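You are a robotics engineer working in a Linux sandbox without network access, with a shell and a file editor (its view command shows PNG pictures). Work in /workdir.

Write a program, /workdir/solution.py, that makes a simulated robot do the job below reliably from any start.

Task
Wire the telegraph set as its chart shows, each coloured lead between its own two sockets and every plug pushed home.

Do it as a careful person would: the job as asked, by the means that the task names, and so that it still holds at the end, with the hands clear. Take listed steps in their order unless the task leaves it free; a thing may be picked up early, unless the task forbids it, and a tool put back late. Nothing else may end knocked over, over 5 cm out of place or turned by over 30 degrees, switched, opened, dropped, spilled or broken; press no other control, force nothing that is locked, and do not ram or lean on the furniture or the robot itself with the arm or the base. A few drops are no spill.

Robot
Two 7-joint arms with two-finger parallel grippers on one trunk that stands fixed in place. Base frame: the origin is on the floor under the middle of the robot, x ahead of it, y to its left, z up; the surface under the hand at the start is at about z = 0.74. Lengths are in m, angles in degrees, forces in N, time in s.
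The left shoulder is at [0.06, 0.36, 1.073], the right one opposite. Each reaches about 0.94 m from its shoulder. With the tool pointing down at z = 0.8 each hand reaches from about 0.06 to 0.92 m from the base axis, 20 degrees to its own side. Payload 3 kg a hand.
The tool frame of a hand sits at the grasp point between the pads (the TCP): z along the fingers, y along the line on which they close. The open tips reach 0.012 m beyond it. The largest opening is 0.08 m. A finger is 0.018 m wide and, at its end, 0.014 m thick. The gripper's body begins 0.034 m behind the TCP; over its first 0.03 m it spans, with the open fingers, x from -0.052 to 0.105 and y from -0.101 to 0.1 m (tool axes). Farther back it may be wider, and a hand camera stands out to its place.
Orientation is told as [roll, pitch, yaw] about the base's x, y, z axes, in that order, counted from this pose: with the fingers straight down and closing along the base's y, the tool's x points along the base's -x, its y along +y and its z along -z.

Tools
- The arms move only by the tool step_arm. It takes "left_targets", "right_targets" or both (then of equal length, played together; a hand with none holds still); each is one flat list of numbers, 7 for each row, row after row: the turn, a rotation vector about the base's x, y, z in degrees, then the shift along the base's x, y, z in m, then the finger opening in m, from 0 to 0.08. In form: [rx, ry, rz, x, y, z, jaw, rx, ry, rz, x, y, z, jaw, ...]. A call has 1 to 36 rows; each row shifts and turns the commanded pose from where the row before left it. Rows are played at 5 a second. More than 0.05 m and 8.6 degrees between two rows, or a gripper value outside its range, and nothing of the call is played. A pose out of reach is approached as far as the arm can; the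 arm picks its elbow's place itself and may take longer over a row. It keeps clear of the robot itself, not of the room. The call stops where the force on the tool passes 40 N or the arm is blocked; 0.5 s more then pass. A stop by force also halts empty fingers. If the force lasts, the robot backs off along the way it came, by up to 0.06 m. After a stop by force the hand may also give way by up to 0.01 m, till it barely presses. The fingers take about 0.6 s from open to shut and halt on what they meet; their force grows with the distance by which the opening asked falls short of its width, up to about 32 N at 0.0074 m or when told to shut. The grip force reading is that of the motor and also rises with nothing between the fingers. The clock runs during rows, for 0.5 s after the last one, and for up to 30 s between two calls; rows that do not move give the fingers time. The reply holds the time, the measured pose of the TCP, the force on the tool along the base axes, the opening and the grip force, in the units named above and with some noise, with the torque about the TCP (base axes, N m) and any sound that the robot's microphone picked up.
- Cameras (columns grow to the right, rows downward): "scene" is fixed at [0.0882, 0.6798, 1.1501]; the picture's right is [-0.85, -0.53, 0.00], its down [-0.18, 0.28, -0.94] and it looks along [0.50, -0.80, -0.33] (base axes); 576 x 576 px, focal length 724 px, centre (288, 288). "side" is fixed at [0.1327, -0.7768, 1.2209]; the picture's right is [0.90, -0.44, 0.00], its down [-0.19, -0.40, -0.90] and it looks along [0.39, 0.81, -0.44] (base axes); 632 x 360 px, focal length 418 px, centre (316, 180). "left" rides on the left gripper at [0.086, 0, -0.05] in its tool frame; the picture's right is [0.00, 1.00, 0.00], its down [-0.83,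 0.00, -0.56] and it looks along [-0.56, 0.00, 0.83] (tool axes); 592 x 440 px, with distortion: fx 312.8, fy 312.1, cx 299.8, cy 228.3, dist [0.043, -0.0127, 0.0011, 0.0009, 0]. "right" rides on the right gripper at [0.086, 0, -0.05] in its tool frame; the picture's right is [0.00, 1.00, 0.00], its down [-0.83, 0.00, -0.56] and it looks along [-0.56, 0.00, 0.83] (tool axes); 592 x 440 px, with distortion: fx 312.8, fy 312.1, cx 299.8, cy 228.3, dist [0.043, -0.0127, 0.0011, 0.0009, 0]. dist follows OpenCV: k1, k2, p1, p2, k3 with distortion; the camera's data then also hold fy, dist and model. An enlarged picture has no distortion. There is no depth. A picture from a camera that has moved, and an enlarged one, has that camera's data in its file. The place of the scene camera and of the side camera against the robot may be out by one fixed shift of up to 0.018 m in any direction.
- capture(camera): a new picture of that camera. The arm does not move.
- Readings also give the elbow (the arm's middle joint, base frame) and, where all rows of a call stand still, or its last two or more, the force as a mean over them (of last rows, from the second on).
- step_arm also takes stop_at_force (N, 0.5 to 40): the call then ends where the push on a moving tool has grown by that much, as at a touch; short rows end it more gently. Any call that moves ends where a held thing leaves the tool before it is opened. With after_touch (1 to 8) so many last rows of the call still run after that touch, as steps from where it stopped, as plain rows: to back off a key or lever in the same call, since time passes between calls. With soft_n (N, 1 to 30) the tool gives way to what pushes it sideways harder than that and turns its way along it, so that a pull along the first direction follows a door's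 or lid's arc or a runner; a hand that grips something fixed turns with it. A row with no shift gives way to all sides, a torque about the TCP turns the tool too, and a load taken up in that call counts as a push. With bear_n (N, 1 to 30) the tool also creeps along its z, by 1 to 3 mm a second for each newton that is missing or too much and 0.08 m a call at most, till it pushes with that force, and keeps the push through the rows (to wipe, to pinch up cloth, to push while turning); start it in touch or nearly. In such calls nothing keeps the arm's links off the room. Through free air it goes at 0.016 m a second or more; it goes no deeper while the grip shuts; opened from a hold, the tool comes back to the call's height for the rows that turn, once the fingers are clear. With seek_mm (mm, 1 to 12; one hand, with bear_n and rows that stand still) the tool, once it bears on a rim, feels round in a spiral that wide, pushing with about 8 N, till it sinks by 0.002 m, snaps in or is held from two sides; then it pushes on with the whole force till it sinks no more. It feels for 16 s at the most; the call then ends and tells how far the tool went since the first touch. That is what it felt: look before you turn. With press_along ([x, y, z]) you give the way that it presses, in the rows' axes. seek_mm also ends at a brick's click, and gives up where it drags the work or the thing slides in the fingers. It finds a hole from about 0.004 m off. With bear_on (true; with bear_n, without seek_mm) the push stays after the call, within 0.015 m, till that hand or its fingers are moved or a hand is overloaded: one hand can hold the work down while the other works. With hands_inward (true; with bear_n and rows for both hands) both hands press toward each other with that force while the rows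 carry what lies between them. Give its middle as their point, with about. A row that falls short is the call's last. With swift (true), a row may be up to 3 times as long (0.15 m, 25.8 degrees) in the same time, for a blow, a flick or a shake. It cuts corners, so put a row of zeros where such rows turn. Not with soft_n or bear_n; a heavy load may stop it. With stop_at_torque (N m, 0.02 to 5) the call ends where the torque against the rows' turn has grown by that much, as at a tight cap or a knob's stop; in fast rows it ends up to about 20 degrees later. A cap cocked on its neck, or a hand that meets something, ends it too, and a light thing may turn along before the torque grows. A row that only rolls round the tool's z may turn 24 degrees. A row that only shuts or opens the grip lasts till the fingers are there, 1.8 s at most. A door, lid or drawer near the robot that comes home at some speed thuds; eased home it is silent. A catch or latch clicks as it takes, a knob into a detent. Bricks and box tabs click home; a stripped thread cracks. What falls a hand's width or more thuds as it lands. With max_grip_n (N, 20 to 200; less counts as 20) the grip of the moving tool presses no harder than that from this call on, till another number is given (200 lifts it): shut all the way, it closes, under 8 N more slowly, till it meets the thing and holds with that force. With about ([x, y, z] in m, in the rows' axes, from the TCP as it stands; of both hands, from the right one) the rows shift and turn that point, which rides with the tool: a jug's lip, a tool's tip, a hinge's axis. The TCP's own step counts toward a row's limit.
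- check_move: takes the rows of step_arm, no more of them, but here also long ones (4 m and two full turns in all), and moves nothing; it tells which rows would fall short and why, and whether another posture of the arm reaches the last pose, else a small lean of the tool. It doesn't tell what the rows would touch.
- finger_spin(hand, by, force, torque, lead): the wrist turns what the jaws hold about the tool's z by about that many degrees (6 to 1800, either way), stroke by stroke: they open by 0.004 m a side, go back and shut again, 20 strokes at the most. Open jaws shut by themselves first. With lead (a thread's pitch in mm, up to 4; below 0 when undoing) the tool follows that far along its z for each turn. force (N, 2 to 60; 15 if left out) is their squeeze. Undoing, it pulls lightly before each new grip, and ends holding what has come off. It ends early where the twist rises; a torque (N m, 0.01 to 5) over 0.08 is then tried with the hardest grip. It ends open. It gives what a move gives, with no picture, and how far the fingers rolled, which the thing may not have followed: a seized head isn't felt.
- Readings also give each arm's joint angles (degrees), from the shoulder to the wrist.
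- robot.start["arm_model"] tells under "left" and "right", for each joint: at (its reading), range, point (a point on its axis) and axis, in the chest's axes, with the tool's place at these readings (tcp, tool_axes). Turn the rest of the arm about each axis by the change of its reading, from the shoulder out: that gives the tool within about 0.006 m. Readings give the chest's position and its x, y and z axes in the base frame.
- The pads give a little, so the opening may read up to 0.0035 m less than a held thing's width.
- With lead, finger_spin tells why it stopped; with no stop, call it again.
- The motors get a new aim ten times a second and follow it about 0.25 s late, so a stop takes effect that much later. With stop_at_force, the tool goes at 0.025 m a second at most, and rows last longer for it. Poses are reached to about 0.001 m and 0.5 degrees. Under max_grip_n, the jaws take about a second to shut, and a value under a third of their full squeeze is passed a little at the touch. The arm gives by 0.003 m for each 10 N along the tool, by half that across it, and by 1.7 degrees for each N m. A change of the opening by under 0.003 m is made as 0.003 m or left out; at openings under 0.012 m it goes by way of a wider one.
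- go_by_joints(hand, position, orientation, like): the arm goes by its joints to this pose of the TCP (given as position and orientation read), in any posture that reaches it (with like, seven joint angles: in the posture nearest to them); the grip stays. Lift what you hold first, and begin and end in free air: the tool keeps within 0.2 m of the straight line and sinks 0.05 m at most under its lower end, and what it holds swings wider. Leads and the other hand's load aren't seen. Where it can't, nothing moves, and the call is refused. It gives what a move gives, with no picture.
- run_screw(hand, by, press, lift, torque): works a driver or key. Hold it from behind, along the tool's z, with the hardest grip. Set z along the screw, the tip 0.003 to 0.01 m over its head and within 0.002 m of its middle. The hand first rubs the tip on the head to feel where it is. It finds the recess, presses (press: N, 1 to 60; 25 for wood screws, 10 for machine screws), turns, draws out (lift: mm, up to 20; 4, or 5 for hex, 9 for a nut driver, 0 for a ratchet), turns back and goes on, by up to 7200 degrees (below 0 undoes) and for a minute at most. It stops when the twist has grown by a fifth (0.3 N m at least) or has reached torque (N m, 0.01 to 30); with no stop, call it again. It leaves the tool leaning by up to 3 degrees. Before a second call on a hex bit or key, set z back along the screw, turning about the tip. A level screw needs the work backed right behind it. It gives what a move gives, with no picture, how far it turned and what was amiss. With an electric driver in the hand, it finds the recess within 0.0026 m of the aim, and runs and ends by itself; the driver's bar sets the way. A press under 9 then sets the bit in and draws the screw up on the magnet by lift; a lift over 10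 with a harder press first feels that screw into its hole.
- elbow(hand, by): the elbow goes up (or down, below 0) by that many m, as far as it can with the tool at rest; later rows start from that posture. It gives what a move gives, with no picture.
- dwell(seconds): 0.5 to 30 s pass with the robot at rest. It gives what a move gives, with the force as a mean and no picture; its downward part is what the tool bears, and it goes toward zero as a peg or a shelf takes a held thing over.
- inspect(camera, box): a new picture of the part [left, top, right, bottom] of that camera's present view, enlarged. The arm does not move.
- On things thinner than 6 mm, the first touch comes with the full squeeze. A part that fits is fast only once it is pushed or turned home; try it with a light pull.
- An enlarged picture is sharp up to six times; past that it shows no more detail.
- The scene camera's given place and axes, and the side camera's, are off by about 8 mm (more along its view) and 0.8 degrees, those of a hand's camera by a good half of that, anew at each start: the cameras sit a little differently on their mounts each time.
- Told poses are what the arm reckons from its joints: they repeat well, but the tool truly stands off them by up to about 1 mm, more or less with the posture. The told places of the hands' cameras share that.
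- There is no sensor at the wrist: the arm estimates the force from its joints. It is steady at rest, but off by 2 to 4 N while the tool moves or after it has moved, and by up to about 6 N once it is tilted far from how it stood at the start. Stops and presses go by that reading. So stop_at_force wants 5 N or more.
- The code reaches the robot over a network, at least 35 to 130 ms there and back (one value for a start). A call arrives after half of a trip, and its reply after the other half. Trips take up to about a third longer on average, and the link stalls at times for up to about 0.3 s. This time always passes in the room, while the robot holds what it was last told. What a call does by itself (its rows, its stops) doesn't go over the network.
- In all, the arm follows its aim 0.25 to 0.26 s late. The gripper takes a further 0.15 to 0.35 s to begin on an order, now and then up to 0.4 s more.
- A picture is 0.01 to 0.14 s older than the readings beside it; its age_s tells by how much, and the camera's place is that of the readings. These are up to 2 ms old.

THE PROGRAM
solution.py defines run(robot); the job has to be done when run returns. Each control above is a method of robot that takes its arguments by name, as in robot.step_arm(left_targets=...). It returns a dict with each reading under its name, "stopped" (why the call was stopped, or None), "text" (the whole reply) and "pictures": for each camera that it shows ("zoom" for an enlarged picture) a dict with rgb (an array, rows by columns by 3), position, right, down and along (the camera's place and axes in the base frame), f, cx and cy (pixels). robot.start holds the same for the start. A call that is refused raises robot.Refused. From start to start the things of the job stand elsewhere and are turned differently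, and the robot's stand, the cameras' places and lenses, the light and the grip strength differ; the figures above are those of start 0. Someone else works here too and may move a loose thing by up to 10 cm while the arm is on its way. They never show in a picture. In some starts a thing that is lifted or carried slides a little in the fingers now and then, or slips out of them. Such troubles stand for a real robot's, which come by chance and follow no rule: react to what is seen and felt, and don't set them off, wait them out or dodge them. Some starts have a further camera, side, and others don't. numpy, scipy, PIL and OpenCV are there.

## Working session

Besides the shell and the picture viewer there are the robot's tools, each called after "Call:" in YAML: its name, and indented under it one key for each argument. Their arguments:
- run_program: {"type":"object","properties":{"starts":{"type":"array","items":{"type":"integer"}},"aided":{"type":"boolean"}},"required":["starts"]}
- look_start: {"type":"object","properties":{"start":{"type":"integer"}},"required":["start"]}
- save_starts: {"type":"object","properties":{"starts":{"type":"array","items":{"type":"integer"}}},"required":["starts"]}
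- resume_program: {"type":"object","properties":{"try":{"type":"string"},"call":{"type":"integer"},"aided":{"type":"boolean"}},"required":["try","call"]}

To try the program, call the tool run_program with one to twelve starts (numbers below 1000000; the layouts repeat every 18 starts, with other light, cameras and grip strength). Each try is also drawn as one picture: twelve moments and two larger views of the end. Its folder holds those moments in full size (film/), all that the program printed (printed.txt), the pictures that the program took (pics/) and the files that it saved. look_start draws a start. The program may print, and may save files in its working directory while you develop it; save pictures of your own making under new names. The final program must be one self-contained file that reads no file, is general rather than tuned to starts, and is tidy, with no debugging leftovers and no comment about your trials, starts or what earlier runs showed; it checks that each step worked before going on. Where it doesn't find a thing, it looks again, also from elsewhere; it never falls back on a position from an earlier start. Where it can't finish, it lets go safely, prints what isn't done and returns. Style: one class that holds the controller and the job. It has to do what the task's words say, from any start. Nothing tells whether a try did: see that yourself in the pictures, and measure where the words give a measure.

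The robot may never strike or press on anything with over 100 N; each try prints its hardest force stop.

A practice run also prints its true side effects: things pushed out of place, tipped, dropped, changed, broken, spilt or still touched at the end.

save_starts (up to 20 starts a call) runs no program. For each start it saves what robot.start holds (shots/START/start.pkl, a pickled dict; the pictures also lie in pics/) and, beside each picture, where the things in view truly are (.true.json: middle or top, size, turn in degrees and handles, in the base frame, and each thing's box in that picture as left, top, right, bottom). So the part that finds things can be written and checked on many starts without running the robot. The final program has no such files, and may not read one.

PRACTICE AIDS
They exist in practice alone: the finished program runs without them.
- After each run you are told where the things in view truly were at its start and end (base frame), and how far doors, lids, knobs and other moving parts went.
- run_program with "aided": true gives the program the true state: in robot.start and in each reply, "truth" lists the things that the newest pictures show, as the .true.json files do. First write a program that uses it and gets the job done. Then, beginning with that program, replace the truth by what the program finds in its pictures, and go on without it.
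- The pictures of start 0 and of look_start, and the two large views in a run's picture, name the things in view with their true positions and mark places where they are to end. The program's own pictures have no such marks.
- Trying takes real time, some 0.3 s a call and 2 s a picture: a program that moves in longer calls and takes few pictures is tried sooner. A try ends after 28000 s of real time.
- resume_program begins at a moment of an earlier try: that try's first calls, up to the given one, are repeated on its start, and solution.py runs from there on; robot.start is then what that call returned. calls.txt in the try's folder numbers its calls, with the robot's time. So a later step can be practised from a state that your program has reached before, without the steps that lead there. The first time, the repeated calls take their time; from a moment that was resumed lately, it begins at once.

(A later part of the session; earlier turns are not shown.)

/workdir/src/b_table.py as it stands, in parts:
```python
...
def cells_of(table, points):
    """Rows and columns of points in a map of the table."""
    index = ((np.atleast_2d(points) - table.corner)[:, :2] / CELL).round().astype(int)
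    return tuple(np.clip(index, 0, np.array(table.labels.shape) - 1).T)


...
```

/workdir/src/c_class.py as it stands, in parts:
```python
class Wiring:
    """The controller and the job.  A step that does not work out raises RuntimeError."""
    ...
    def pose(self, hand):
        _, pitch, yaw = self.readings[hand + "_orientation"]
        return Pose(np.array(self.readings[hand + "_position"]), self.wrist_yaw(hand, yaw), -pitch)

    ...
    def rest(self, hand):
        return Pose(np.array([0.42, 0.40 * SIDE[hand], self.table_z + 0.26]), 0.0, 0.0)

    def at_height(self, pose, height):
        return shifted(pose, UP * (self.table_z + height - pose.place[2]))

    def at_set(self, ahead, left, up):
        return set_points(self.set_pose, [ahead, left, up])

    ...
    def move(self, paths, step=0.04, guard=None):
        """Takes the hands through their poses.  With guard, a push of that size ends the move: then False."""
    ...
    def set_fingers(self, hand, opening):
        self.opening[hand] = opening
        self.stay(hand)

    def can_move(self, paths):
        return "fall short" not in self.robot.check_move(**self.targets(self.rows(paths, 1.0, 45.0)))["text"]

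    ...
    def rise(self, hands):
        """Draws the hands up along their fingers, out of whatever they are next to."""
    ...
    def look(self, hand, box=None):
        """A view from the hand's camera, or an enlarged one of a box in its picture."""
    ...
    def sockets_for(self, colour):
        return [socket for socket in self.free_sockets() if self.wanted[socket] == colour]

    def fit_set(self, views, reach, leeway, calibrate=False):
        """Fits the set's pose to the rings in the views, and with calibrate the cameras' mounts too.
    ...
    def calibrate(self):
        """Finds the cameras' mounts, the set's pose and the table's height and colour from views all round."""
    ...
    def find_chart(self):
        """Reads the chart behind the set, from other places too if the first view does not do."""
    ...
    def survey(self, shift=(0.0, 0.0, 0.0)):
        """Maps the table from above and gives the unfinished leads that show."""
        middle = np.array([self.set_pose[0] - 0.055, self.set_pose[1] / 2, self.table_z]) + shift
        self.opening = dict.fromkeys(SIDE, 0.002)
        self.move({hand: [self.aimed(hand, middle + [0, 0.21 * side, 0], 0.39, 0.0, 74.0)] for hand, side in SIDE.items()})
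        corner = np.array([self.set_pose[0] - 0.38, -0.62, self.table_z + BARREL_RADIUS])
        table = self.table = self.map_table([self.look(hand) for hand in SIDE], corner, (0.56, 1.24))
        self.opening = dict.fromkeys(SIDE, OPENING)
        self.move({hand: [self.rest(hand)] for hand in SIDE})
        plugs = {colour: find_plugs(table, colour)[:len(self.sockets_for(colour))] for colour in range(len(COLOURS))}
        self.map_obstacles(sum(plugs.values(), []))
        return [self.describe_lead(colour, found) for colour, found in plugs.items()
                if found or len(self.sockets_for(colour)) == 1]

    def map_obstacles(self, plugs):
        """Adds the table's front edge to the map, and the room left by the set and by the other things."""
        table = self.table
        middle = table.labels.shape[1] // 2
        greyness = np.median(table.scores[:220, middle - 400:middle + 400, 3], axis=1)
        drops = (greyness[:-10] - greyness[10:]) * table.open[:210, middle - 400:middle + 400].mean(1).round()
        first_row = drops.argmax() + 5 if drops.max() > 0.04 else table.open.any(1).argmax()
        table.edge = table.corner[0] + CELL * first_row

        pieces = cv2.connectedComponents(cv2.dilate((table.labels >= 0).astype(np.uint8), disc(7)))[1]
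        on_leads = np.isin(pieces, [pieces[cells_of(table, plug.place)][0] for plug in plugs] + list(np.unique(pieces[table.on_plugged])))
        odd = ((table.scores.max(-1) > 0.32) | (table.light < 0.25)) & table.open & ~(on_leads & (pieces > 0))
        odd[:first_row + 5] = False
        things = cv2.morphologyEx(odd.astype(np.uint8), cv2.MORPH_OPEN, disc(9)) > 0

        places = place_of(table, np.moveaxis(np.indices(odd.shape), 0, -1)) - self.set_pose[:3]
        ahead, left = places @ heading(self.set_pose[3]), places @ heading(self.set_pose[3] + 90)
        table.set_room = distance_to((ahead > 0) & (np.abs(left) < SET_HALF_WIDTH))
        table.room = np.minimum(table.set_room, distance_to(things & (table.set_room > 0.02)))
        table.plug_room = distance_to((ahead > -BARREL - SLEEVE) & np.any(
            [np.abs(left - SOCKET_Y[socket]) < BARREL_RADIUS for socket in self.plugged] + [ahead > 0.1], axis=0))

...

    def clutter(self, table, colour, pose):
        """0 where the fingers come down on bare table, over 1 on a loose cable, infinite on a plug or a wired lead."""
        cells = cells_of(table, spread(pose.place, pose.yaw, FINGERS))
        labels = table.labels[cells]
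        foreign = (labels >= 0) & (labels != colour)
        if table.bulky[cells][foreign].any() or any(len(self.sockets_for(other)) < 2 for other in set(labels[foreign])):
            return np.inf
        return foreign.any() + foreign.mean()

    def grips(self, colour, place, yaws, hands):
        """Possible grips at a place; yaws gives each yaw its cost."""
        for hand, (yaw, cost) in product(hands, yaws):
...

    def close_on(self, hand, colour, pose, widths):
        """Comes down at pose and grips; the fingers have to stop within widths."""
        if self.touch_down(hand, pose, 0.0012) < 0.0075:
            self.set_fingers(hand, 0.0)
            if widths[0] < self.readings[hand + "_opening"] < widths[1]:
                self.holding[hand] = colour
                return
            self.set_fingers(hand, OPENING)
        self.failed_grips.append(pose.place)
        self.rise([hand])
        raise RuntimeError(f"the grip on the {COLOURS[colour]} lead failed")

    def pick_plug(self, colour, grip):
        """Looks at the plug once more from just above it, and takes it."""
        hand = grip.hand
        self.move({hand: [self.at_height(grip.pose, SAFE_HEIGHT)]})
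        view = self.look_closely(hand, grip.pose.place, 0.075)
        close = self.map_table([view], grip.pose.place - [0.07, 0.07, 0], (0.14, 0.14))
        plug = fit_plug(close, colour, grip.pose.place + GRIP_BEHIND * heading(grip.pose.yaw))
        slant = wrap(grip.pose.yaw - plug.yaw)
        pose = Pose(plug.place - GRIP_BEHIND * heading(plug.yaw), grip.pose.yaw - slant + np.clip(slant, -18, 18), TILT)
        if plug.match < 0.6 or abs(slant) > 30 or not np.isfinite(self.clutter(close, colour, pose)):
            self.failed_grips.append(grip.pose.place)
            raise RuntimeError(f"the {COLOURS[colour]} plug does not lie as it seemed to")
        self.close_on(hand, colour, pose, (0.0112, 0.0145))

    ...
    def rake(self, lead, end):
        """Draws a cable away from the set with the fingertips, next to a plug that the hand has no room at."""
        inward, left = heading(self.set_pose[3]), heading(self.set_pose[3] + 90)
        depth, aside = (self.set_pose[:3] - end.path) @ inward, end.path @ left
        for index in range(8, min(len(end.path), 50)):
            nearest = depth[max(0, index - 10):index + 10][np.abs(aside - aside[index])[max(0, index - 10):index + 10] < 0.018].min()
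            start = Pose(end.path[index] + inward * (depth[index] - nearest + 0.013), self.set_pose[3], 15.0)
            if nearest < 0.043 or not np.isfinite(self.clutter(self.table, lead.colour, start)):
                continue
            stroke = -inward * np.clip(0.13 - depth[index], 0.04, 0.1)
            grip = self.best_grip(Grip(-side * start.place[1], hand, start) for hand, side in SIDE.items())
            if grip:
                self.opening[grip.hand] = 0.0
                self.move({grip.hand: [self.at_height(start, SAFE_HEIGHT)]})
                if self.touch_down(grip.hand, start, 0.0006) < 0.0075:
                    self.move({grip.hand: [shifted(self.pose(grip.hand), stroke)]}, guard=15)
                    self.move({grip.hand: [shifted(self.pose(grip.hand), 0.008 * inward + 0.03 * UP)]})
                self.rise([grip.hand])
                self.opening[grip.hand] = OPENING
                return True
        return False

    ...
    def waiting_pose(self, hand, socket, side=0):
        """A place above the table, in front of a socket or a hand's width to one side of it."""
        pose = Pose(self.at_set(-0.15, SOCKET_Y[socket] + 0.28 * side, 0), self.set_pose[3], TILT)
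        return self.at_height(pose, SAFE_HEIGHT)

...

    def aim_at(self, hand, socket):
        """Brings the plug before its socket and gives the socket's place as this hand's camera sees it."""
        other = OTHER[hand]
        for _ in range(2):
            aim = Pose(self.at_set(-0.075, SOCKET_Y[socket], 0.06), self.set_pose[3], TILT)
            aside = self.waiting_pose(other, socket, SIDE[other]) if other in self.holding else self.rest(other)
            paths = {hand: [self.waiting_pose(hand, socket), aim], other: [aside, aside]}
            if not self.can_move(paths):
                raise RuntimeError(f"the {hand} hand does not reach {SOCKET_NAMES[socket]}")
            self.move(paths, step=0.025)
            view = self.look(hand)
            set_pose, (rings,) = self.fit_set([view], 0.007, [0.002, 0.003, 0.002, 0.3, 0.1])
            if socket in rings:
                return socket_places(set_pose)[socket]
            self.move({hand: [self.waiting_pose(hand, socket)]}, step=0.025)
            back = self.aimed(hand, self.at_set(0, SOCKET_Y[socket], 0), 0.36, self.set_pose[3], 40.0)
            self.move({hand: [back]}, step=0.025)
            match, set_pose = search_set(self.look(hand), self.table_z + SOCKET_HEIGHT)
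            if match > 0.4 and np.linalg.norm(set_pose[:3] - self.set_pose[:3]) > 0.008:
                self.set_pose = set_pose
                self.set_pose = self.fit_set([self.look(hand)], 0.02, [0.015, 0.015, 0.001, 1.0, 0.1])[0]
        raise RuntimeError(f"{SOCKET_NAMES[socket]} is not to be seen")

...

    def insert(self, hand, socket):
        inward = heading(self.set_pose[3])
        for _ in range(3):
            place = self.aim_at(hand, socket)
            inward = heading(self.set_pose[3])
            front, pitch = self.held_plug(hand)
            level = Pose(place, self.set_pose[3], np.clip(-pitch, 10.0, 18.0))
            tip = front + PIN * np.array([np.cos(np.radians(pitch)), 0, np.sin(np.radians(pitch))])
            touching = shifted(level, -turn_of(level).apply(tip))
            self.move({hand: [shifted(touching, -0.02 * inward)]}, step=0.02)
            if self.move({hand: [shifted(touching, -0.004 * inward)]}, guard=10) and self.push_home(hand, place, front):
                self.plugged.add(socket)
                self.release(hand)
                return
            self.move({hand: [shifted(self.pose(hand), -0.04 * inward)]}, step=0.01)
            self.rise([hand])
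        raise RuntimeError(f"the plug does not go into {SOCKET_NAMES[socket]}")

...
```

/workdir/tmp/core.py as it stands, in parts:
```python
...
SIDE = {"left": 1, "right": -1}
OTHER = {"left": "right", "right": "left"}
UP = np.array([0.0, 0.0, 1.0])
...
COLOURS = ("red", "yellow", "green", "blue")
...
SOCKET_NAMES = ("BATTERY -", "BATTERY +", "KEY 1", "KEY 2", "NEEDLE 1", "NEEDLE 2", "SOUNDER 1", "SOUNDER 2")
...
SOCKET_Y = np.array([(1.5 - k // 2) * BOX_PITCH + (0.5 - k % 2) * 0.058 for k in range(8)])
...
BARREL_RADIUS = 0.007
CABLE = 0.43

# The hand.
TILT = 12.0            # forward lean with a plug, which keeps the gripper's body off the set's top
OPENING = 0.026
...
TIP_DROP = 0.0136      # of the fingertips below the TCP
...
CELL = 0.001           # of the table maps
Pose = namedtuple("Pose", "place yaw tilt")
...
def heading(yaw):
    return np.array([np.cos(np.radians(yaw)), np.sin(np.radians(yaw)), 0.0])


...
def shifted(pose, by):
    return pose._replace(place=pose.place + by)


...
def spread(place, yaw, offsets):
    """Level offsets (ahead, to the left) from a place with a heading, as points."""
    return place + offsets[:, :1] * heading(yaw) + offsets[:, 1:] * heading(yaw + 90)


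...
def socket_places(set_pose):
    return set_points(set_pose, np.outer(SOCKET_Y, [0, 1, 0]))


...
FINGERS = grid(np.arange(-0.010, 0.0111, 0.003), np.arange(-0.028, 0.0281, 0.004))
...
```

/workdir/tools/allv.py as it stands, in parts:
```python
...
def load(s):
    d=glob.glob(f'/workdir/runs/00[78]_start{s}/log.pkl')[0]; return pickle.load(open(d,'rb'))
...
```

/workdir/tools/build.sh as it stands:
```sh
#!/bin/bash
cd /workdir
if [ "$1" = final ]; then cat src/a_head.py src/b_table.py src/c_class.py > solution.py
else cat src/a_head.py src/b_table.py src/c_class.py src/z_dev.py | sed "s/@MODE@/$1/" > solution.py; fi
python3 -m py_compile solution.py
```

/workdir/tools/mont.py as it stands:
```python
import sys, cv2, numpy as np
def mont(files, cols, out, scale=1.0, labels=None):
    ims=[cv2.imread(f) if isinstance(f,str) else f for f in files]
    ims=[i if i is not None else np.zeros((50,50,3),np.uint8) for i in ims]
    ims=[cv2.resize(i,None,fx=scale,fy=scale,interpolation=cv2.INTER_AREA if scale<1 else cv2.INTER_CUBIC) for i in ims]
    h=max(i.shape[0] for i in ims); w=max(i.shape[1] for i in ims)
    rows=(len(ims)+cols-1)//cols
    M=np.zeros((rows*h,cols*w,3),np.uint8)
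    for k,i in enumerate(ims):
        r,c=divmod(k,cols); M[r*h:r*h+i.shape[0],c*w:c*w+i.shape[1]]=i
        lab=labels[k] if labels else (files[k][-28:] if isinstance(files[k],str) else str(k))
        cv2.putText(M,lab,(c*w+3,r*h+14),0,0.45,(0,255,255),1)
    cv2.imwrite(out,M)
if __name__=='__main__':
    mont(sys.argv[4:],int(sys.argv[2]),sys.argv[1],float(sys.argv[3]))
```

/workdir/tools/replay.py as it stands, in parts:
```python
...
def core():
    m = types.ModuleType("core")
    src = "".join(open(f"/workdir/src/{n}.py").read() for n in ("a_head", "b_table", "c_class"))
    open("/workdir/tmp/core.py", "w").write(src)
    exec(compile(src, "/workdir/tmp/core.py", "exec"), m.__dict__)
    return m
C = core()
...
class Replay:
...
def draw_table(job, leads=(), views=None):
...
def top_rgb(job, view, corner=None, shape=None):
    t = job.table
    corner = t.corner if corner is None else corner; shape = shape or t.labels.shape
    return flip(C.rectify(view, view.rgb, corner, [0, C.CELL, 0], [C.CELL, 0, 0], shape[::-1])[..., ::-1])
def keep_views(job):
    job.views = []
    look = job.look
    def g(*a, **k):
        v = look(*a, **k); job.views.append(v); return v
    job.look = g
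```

View /workdir/runs/013_start3/film.png

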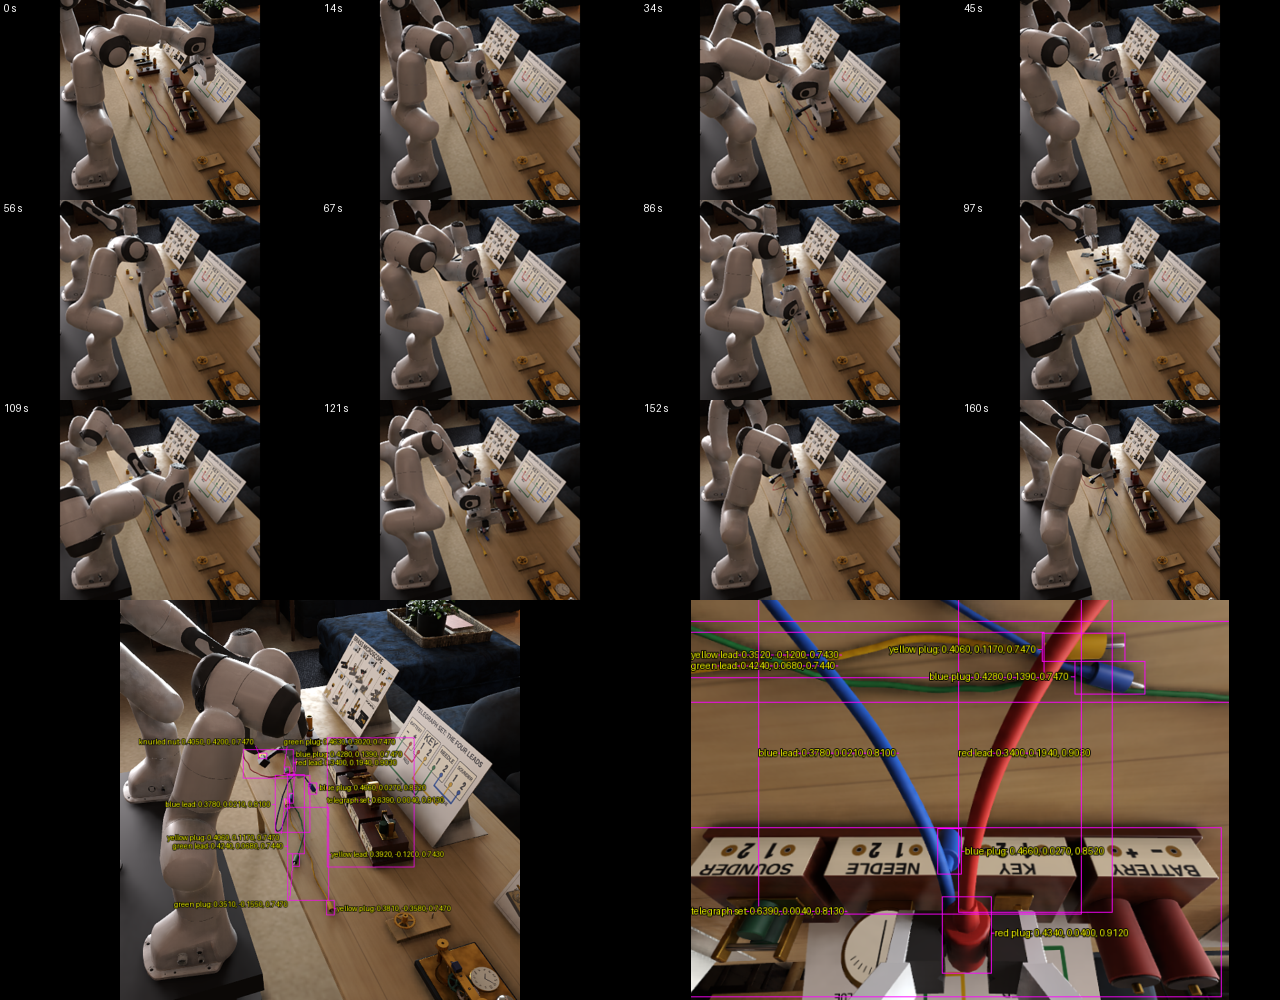

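```bash
cd /workdir; ls runs/013_start1/pics | tail -20 | tr '\n' ' '; python3 tools/mont.py tmp/m.png 2 1.0 runs/013_start1/pics/076_right.png runs/013_start1/pics/059_zoom.png $(ls runs/013_start3/pics/*zoom.png | tail -2); cut -c1-600 runs/013_start3/trace.txt | grep -v '^      #' | tail -n +9
```

```text
058_left.json 058_left.png 059_right.json 059_right.png 069_zoom.json 069_zoom.png 078_zoom.json 078_zoom.png 091_right.json 091_right.png 094_right.json 094_right.png 095_right.json 095_right.png 099_right.json 099_right.png 103_right.json 103_right.png 104_right.json 104_right.png < fit_set ([ 0.5767  0.0108  0.7737 -5.8132 -0.0649], ((0, 1, 2, 3, 4, 5), (2, 3, 4, 5, 6, 7))) 0.1s
< survey (<red cov  [[0.503 0.266] 90 m0.98 L480 NOGRIP] [[ 0.503 -0.205] -90 m0.98 L480 NOGRIP]>, <yellow cov{np.int64(2)}  [[0.409 0.114] 87 m0.95 L480 NOGRIP] [[ 0.383 -0.356] -94 m0.92 L480 r -0.07]>, <green cov{np.int64(3)}  [[0.461 0.298] 82 m0.98 L485 l -0.06] [[ 0.353 -0.156] -123 m0.98 L485 NOGRIP]>, <blue cov  [[0.423 0.21 ] 92 m0.98 L480 NOGRIP] [[ 0.461 -0.259] -85 m0.98 L480 NOGRIP]>) 1.4s
edge 0.28873603801730996
> rake (<red cov  [[0.503 0.266] 90 m0.98 L480 NOGRIP] [[ 0.503 -0.205] -90 m0.98 L480 NOGRIP]>, [[0.503 0.266] 90 m0.98 L480 NOGRIP])
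< touch_down 0.00119 0.0s
< rake True 0.0s
> check_set ()
< fit_set ([ 0.5765  0.01    0.7737 -5.8342 -0.0774], ((0, 1, 2, 3, 4, 5), (2, 3, 4, 5, 6, 7))) 0.1s
< survey (<red cov  [[0.473 0.27 ] 90 m0.97 L480 l 1.04] [[ 0.503 -0.2  ] -91 m0.98 L480 NOGRIP]>, <yellow cov{np.int64(2)}  [[0.409 0.114] 87 m0.95 L480 l 1.11] [[ 0.383 -0.356] -94 m0.92 L480 r -0.07]>, <green cov{np.int64(3)}  [[0.461 0.298] 82 m0.98 L485 l 1.25] [[ 0.353 -0.156] -123 m0.98 L485 r 0.27]>, <blue cov  [[0.423 0.21 ] 92 m0.98 L480 l 1.03] [[ 0.46  -0.259] -85 m0.98 L480 NOGRIP]>) 1.4s
edge 0.3215470184580803
> rake (<blue cov  [[0.423 0.21 ] 92 m0.98 L480 l 1.03] [[ 0.46  -0.259] -85 m0.98 L480 NOGRIP]>, [[ 0.46  -0.259] -85 m0.98 L480 NOGRIP])
< touch_down 0.00129 0.0s
< rake True 0.0s
> check_set ()
< fit_set ([ 0.5764  0.0103  0.7738 -5.8274 -0.0687], ((0, 1, 2, 3, 4, 5), (2, 3, 4, 5, 6, 7))) 0.1s
< survey (<red cov  [[0.472 0.27 ] 90 m0.97 L480 l 1.03] [[ 0.502 -0.2  ] -90 m0.98 L480 NOGRIP]>, <yellow cov{np.int64(2)}  [[0.408 0.114] 87 m0.95 L485 NOGRIP] [[ 0.382 -0.36 ] -94 m0.91 L485 r -0.07]>, <green cov{np.int64(3)}  [[0.46  0.298] 83 m0.98 L480 NOGRIP] [[ 0.355 -0.154] -123 m0.98 L480 NOGRIP]>, <blue cov  [[0.424 0.212] 92 m0.97 L480 NOGRIP] [[ 0.434 -0.259] -92 m0.97 L480 r -0.05]>) 1.5s
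edge 0.2874143523274343
> rake (<red cov  [[0.472 0.27 ] 90 m0.97 L480 l 1.03] [[ 0.502 -0.2  ] -90 m0.98 L480 NOGRIP]>, [[ 0.502 -0.2  ] -90 m0.98 L480 NOGRIP])
< touch_down 0.00129 0.0s
< rake True 0.0s
> check_set ()
< fit_set ([ 0.5763  0.0101  0.7741 -5.8485 -0.0809], ((0, 1, 2, 3, 4, 5), (2, 3, 4, 5, 6, 7))) 0.1s
< survey (<red cov  [[0.472 0.27 ] 93 m0.96 L480 l 1.03] [[ 0.436 -0.196] -94 m0.95 L480 r 0.97]>, <yellow cov{np.int64(2)}  [[0.408 0.114] 87 m0.95 L485 NOGRIP] [[ 0.382 -0.36 ] -94 m0.91 L485 r -0.07]>, <green cov{np.int64(3)}  [[0.46  0.298] 83 m0.97 L485 NOGRIP] [[ 0.352 -0.156] -123 m0.98 L485 NOGRIP]>, <blue cov{np.int64(0)}  [[0.422 0.212] 93 m0.98 L485 NOGRIP] [[ 0.432 -0.262] -83 m0.98 L485 r -0.05]>) 1.3s
edge 0.2882884219849643
> wire (<red cov  [[0.472 0.27 ] 93 m0.96 L480 l 1.03] [[ 0.436 -0.196] -94 m0.95 L480 r 0.97]>)
> pick_plug (0, (1.03, left, ([0.473  0.2658 0.7463], 93.22, 12)))
< touch_down 0.00479 0.0s
> pick_plug (0, (0.9698, right, ([ 0.4373 -0.1927  0.7463], -93.8, 12)))
< touch_down 0.00109 0.0s
> lift_by_both_plugs ()
> insert (left, 1)
< fit_set ([ 0.5766  0.0103  0.7732 -5.8669 -0.0989], ((0, 2, 3))) 0.0s
< search_set (0.7037405, [ 0.5896  0.1392  0.7733 -6.      0.    ]) 3.6s
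< fit_set ([ 0.59    0.1398  0.7735 -5.8011 -0.0236], ((2, 4, 5, 6, 7))) 0.0s
< fit_set ([ 0.5901  0.1398  0.7738 -5.732  -0.038 ], ((2, 3))) 0.0s
< search_set (0.5104112, [ 0.6034  0.2705  0.7733 -6.      0.    ]) 3.6s
< fit_set ([ 0.6035  0.2689  0.7736 -5.8269 -0.017 ], ((4, 5, 6, 7))) 0.0s
! aim_at RuntimeError('BATTERY + is not to be seen')
! insert RuntimeError('BATTERY + is not to be seen')
PRINT red lead: BATTERY + is not to be seen
> insert (right, 2)
      check: right hand would fall short: row 1, 2 (row 1: the arm is stretched; short by 0.022 m and 0.0 degrees; no clear posture reaches the
! aim_at RuntimeError('the right hand does not reach KEY 1')
! insert RuntimeError('the right hand does not reach KEY 1')
PRINT red lead: the right hand does not reach KEY 1[ WARN:0@0.011] global loadsave.cpp:275 findDecoder imread_('runs/013_start1/pics/076_right.png'): can't open/read file: check file path/integrity
[ WARN:0@0.011] global loadsave.cpp:275 findDecoder imread_('runs/013_start1/pics/059_zoom.png'): can't open/read file: check file path/integrity
```

View /workdir/tmp/m.png

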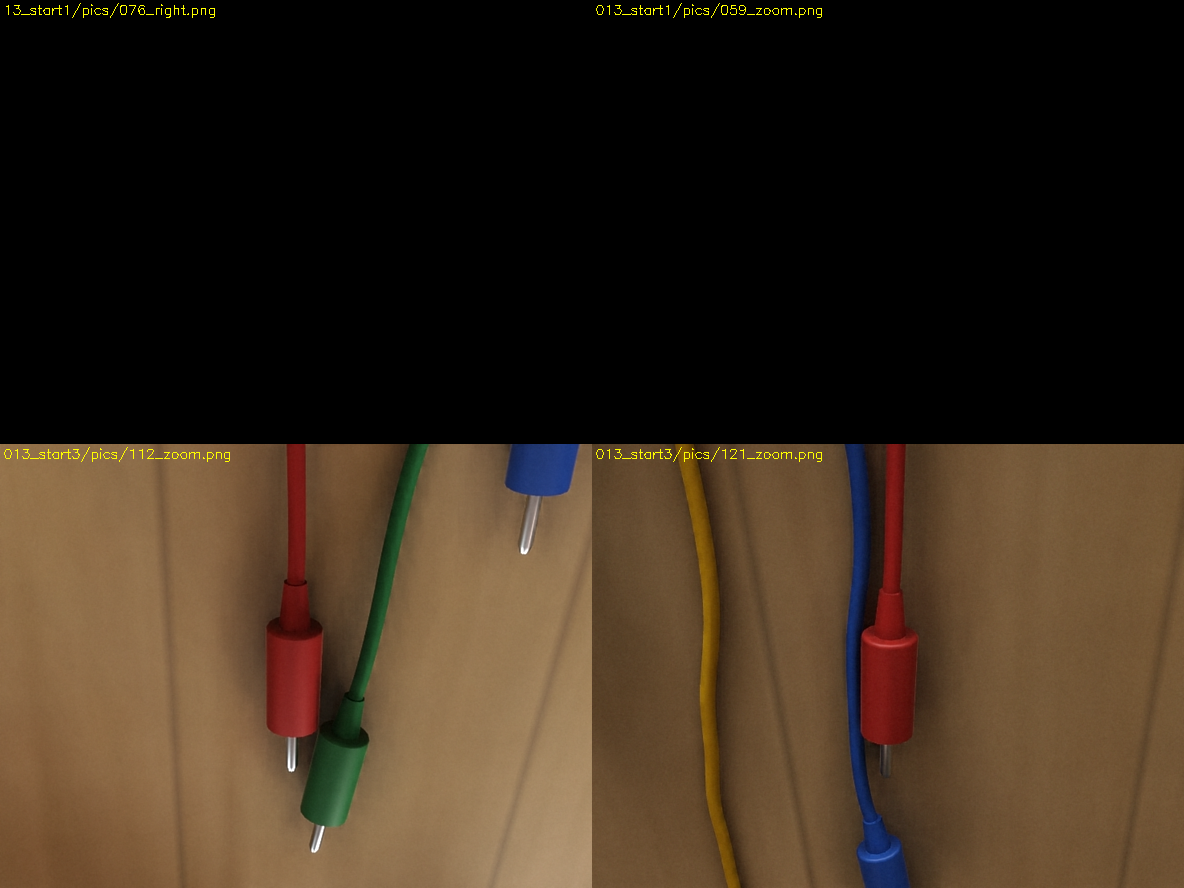

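```bash
cd /workdir && head -50 runs/013_start1/calls.txt | cut -c1-100 | tail -22; cat > tools/r2.py <<'EOF'
# overlays of all the surveys of a run
import sys; sys.path.insert(0,'/workdir/tools')
from replay import *
def surveys(run):
    job=C.Wiring(Replay(run)); keep_views(job)
    job.calibrate(); job.find_chart()
    log=job.robot.log; out=[]
    for i,(n,k,r) in enumerate(log):
        if n=='capture' and k['camera']=='left' and log[i+1][0]=='capture' and log[i-1][0]=='step_arm' and log[i-1][2]['left_opening']<0.005 and log[i-1][2]['right_opening']<0.005:
            out.append(i)
    return job,out
def redo(job,i):
    job.robot.i=i-2
    leads=job.survey()
    a,b=[top_rgb(job,v) for v in job.views[-2:]]
    m=int(620-job.set_pose[1]/2*1000)
    rgb=a.copy(); rgb[:,m:]=b[:,m:]
    return leads,rgb,draw_table(job,leads)
if __name__=='__main__':
    rows=[]
    for a in sys.argv[1:]:
        run,*ks=a.split(':')
        job,idx=surveys(run)
        for k in (map(int,ks) if ks else range(len(idx))):
            leads,rgb,lab=redo(job,idx[k])
            rows.append(np.hstack([rgb[60:,60:-60],lab[60:,60:-60]]))
    cv2.imwrite('/workdir/tmp/o.png',cv2.resize(np.vstack(rows),None,fx=0.7,fy=0.7,interpolation=cv2.INTER_AREA))
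EOF
python3 tools/r2.py 013_start3:0:3 013_start1:1 013_start6:2
```

```text
29 32.5 s check_move
30 32.7 s check_move
31 32.9 s check_move
32 33.0 s check_move
33 33.2 s check_move
34 33.3 s check_move
35 33.4 s check_move
36 36.5 s step_arm
37 37.9 s step_arm
38 41.5 s step_arm
39 44.1 s step_arm
40 44.9 s step_arm
41 47.7 s step_arm
42 48.6 s step_arm
43 50.2 s step_arm
44 51.7 s step_arm
45 54.7 s step_arm
46 54.8 s capture
47 55.0 s capture
48 57.2 s step_arm
49 57.3 s capture
50 57.4 s capture
```

View /workdir/tmp/o.png

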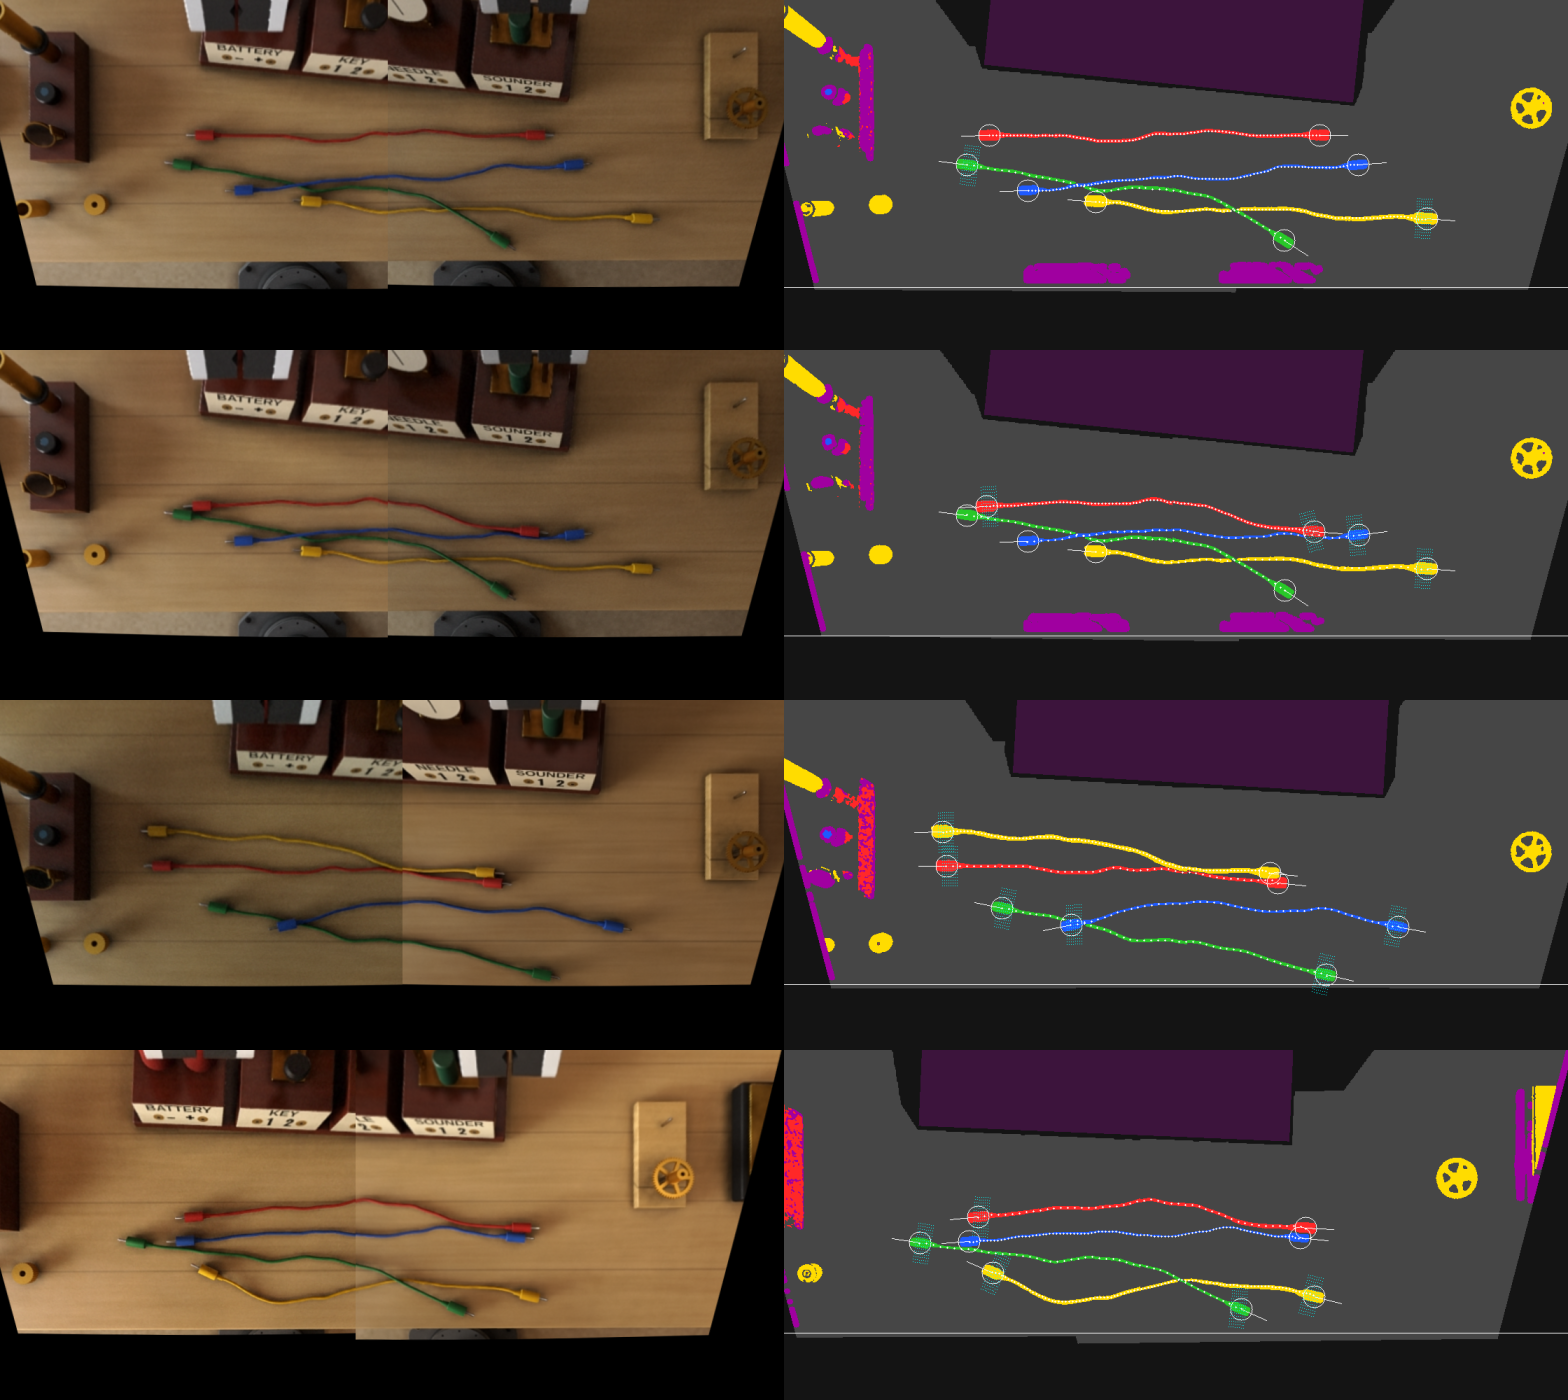

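```bash
cd /workdir && cat > tools/pic.py <<'EOF'
# montage of logged pictures by call number: pic.py cols scale run:idx ...
import sys; sys.path.insert(0,'/workdir/tools')
import pickle, cv2
from mont import mont
ims=[];labs=[]
for a in sys.argv[3:]:
    run,*ks=a.split(':'); log=pickle.load(open(f'/workdir/runs/{run}/log.pkl','rb'))
    for k in ks:
        p=list(log[int(k)][2]['pictures'].values())[0]
        ims.append(cv2.imdecode(p['rgb'],1)[...,::-1].copy()); labs.append(f'{run} #{k}')
mont(ims,int(sys.argv[1]),'/workdir/tmp/m.png',float(sys.argv[2]),labs)
EOF
for r in 013_start3 013_start5 013_start6; do grep -A3 '> insert' runs/$r/trace.txt | grep capture; done
```

```text
      #112 capture {'camera': 'left'}
      #78 capture {'camera': 'right'}
      #97 capture {'camera': 'left'}
      #111 capture {'camera': 'right'}
```

```bash
cd /workdir && python3 tools/pic.py 2 1.0 013_start1:76 013_start3:112 013_start5:78 013_start6:97
```

```text
(no output)
```

View /workdir/tmp/m.png

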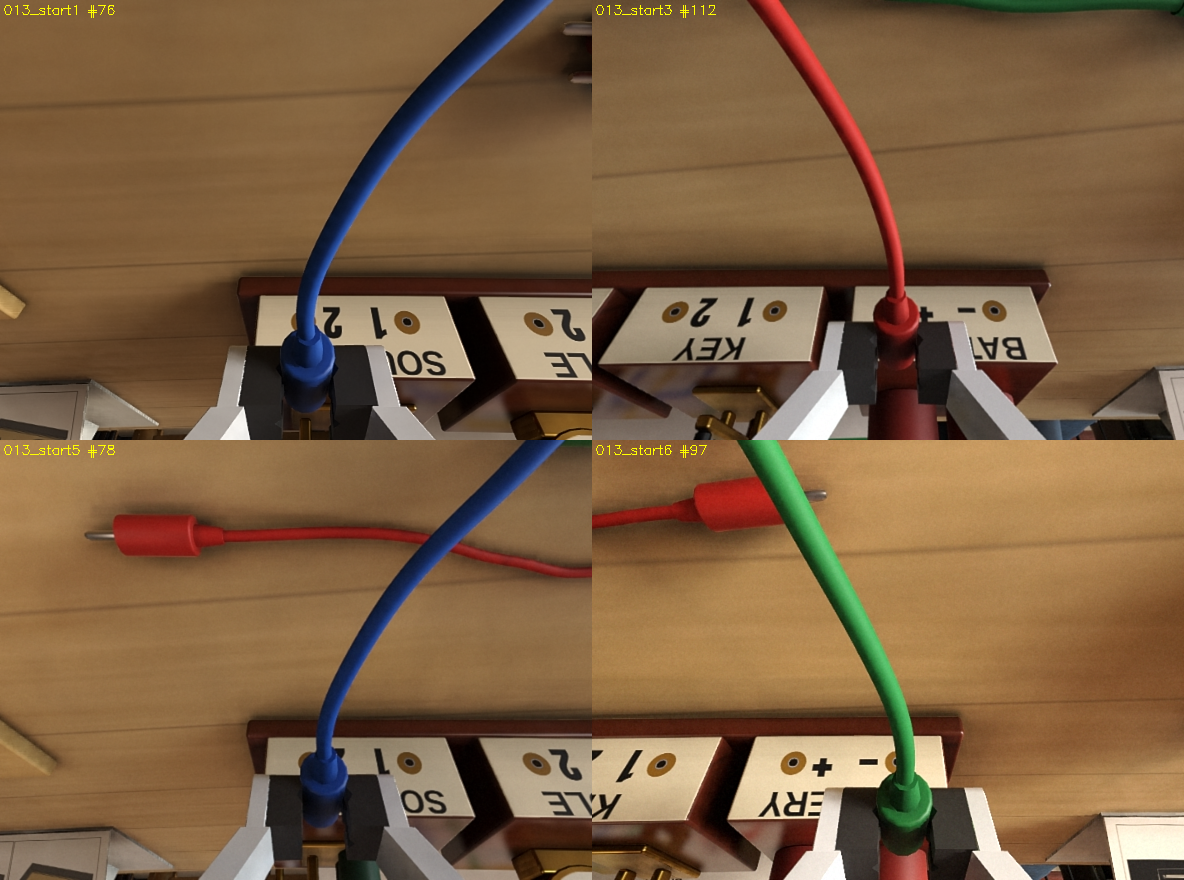

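```bash
cd /workdir && cat > tools/ed.py <<'EOF'
import re
class F:
    def __init__(s,n): s.p=f'/workdir/src/{n}.py'; s.s=open(s.p).read()
    def rep(s,a,b):
        assert s.s.count(a)==1,(s.s.count(a),a); s.s=s.s.replace(a,b); return s
    def fun(s,name,new):
        m=re.search(r'^( *)(@staticmethod\n *)?def '+name+r'\(.*?(?=^\n*(?:\1| {0,4})(?:def |class |@|# ----)|\Z)',s.s,re.S|re.M) 
        ind=m.group(1)
        m=re.search(r'^'+ind+r'(@staticmethod\n *)?def '+name+r'\(.*?\n(?=\n+ {0,'+str(len(ind))+r'}\S|\Z)',s.s,re.S|re.M)
        s.s=s.s[:m.start()]+new.lstrip('\n')+s.s[m.end():]; return s
    def save(s): open(s.p,'w').write(s.s)
EOF
python3 - <<'EOF'
import sys; sys.path.insert(0,'tools')
from ed import F
c=F('c_class')
c.rep("self.set_pose[0] - 0.055, self.set_pose[1] / 2","self.set_pose[0] - 0.09, self.set_pose[1] / 2")
c.rep("""        middle = table.labels.shape[1] // 2
        greyness = np.median(table.scores[:220, middle - 400:middle + 400, 3], axis=1)
        drops = (greyness[:-10] - greyness[10:]) * table.open[:210, middle - 400:middle + 400].mean(1).round()
        first_row = drops.argmax() + 5 if drops.max() > 0.04 else table.open.any(1).argmax()
        table.edge = table.corner[0] + CELL * first_row
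""","""        greyness, seen = table.scores[:220, 220:-220, 3], table.open[:220, 220:-220]
        drops = np.median((greyness[:-8] - greyness[8:]) * (seen[:-8] & seen[8:]), axis=1)
        first_row = drops.argmax() + 4 if drops.max() > 0.04 else seen.any(1).argmax()
        table.edge = table.corner[0] + CELL * first_row
""")
c.fun("clutter",'''
    def clutter(self, table, colour, pose):
        """0 where the fingers come down on bare table, over 1 beside a loose cable, infinite where they cannot."""
        cells = cells_of(table, spread(pose.place, pose.yaw, FINGERS))
        labels = table.labels[cells]
        foreign = (labels >= 0) & (labels != colour)
        wired = any(len(self.sockets_for(other)) < 2 for other in set(labels[foreign]))
        if wired or table.bulky[cells][foreign].any() or (foreign & (np.abs(FINGERS[:, 1]) < 0.005)).sum() > 3:
            return np.inf
        return foreign.any() + foreign.mean()
''')
c.fun("touch_down",'''
    def touch_down(self, hand, pose, lift=0.001, least=0.0):
        """Lowers the hand at pose till it touches, and eases off by lift, with the tips at least so high.

        Tells whether the touch came at the table or on a cable that lies flat.
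        """
        self.move({hand: [self.at_height(pose, 0.06)]})
        if self.move({hand: [self.at_height(pose, TIP_DROP + 0.007)]}, step=0.004, guard=8):
            self.move({hand: [self.at_height(pose, TIP_DROP - 0.007)]}, step=0.001, guard=6)
        touch = self.pose(hand).place[2] - self.table_z - TIP_DROP
        self.move({hand: [self.at_height(pose, TIP_DROP + max(touch + lift, least))]})
        return touch < 0.0065
''')
c.fun("close_on",'''
    def close_on(self, hand, colour, pose, widths, least=0.0):
        """Comes down at pose and grips, with the tips at least so high; the fingers have to stop within widths."""
        if self.touch_down(hand, pose, 0.0005 if least else 0.001, least):
            self.set_fingers(hand, 0.0)
            if widths[0] < self.readings[hand + "_opening"] < widths[1]:
                self.holding[hand] = colour
                return
            self.set_fingers(hand, OPENING)
        self.failed_grips.append(pose.place)
        self.rise([hand])
        raise RuntimeError(f"the grip on the {COLOURS[colour]} lead failed")
''')
c.rep("""        if plug.match < 0.6 or abs(slant) > 30 or not np.isfinite(self.clutter(close, colour, pose)):""",
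"""        clutter = self.clutter(close, colour, pose)
        if plug.match < 0.6 or abs(slant) > 30 or not np.isfinite(clutter):""")
c.rep("self.close_on(hand, colour, pose, (0.0112, 0.0145))","self.close_on(hand, colour, pose, (0.0112, 0.0145), CABLE_TOP if clutter else 0.0)")
c.rep("self.touch_down(hand, pose, 0.0012)\n        self.release","self.touch_down(hand, pose)\n        self.release")
c.rep("if self.touch_down(grip.hand, start, 0.0006) < 0.0075:","if self.touch_down(grip.hand, start, 0.0005):")
c.fun("aim_at",'''
    def aim_at(self, hand, socket):
        """Brings the plug before its socket and gives the socket's place as this hand's camera sees it."""
        other = OTHER[hand]
        aside = self.waiting_pose(other, socket, SIDE[other]) if other in self.holding else self.rest(other)
        to_pair = SOCKET_Y[socket ^ 1] - SOCKET_Y[socket]
        aims = [Pose(self.at_set(-0.07, SOCKET_Y[socket] + to_pair * share, 0.07), self.set_pose[3], TILT) for share in (0.5, -0.5)]
        paths = {hand: [self.waiting_pose(hand, socket), aims[0]], other: [aside, aside]}
        if not self.can_move(paths):
            raise RuntimeError(f"the {hand} hand does not reach {SOCKET_NAMES[socket]}")
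        for paths in (paths, {hand: aims[1:]}):
            self.move(paths, step=0.025)
            set_pose, (rings,) = self.fit_set([self.look(hand)], 0.007, [0.002, 0.003, 0.002, 0.3, 0.1])
            if socket in rings:
                return socket_places(set_pose)[socket]
        raise RuntimeError(f"{SOCKET_NAMES[socket]} is not to be seen")
''')
c.rep("""    def insert(self, hand, socket):
        inward = heading(self.set_pose[3])
        for _ in range(3):
            place = self.aim_at(hand, socket)
            inward = heading(self.set_pose[3])
""","""    def insert(self, hand, socket):
        inward = heading(self.set_pose[3])
        for _ in range(3):
            place = self.aim_at(hand, socket)
""")
c.rep("""            self.move({hand: [shifted(touching, -0.02 * inward)]}, step=0.02)
""","""            self.move({hand: [shifted(touching, 0.05 * UP - 0.025 * inward), shifted(touching, -0.02 * inward)]}, step=0.02)
""")
c.save()
a=F('a_head')
a.rep("CABLE = 0.43\n","CABLE = 0.43\nCABLE_TOP = 0.0045     # fingertips this high above the table do not catch a cable that lies on it\n")
a.save()
EOF
tools/build.sh max3 && python3 tools/r2.py 013_start3:0 013_start1:1
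```

```text
Traceback (most recent call last):
  File "/workdir/tools/r2.py", line 25, in <module>
    leads,rgb,lab=redo(job,idx[k])
                  ~~~~^^^^^^^^^^^^
  File "/workdir/tools/r2.py", line 14, in redo
    leads=job.survey()
  File "/workdir/tmp/core.py", line 660, in survey
    self.move({hand: [self.aimed(hand, middle + [0, 0.21 * side, 0], 0.39, 0.0, 74.0)] for hand, side in SIDE.items()})
    ~~~~~~~~~^^^^^^^^^^^^^^^^^^^^^^^^^^^^^^^^^^^^^^^^^^^^^^^^^^^^^^^^^^^^^^^^^^^^^^^^^^^^^^^^^^^^^^^^^^^^^^^^^^^^^^^^^^
  File "/workdir/tmp/core.py", line 452, in move
    raise RuntimeError(f"the {hand} arm fell short")
RuntimeError: the left arm fell short
```

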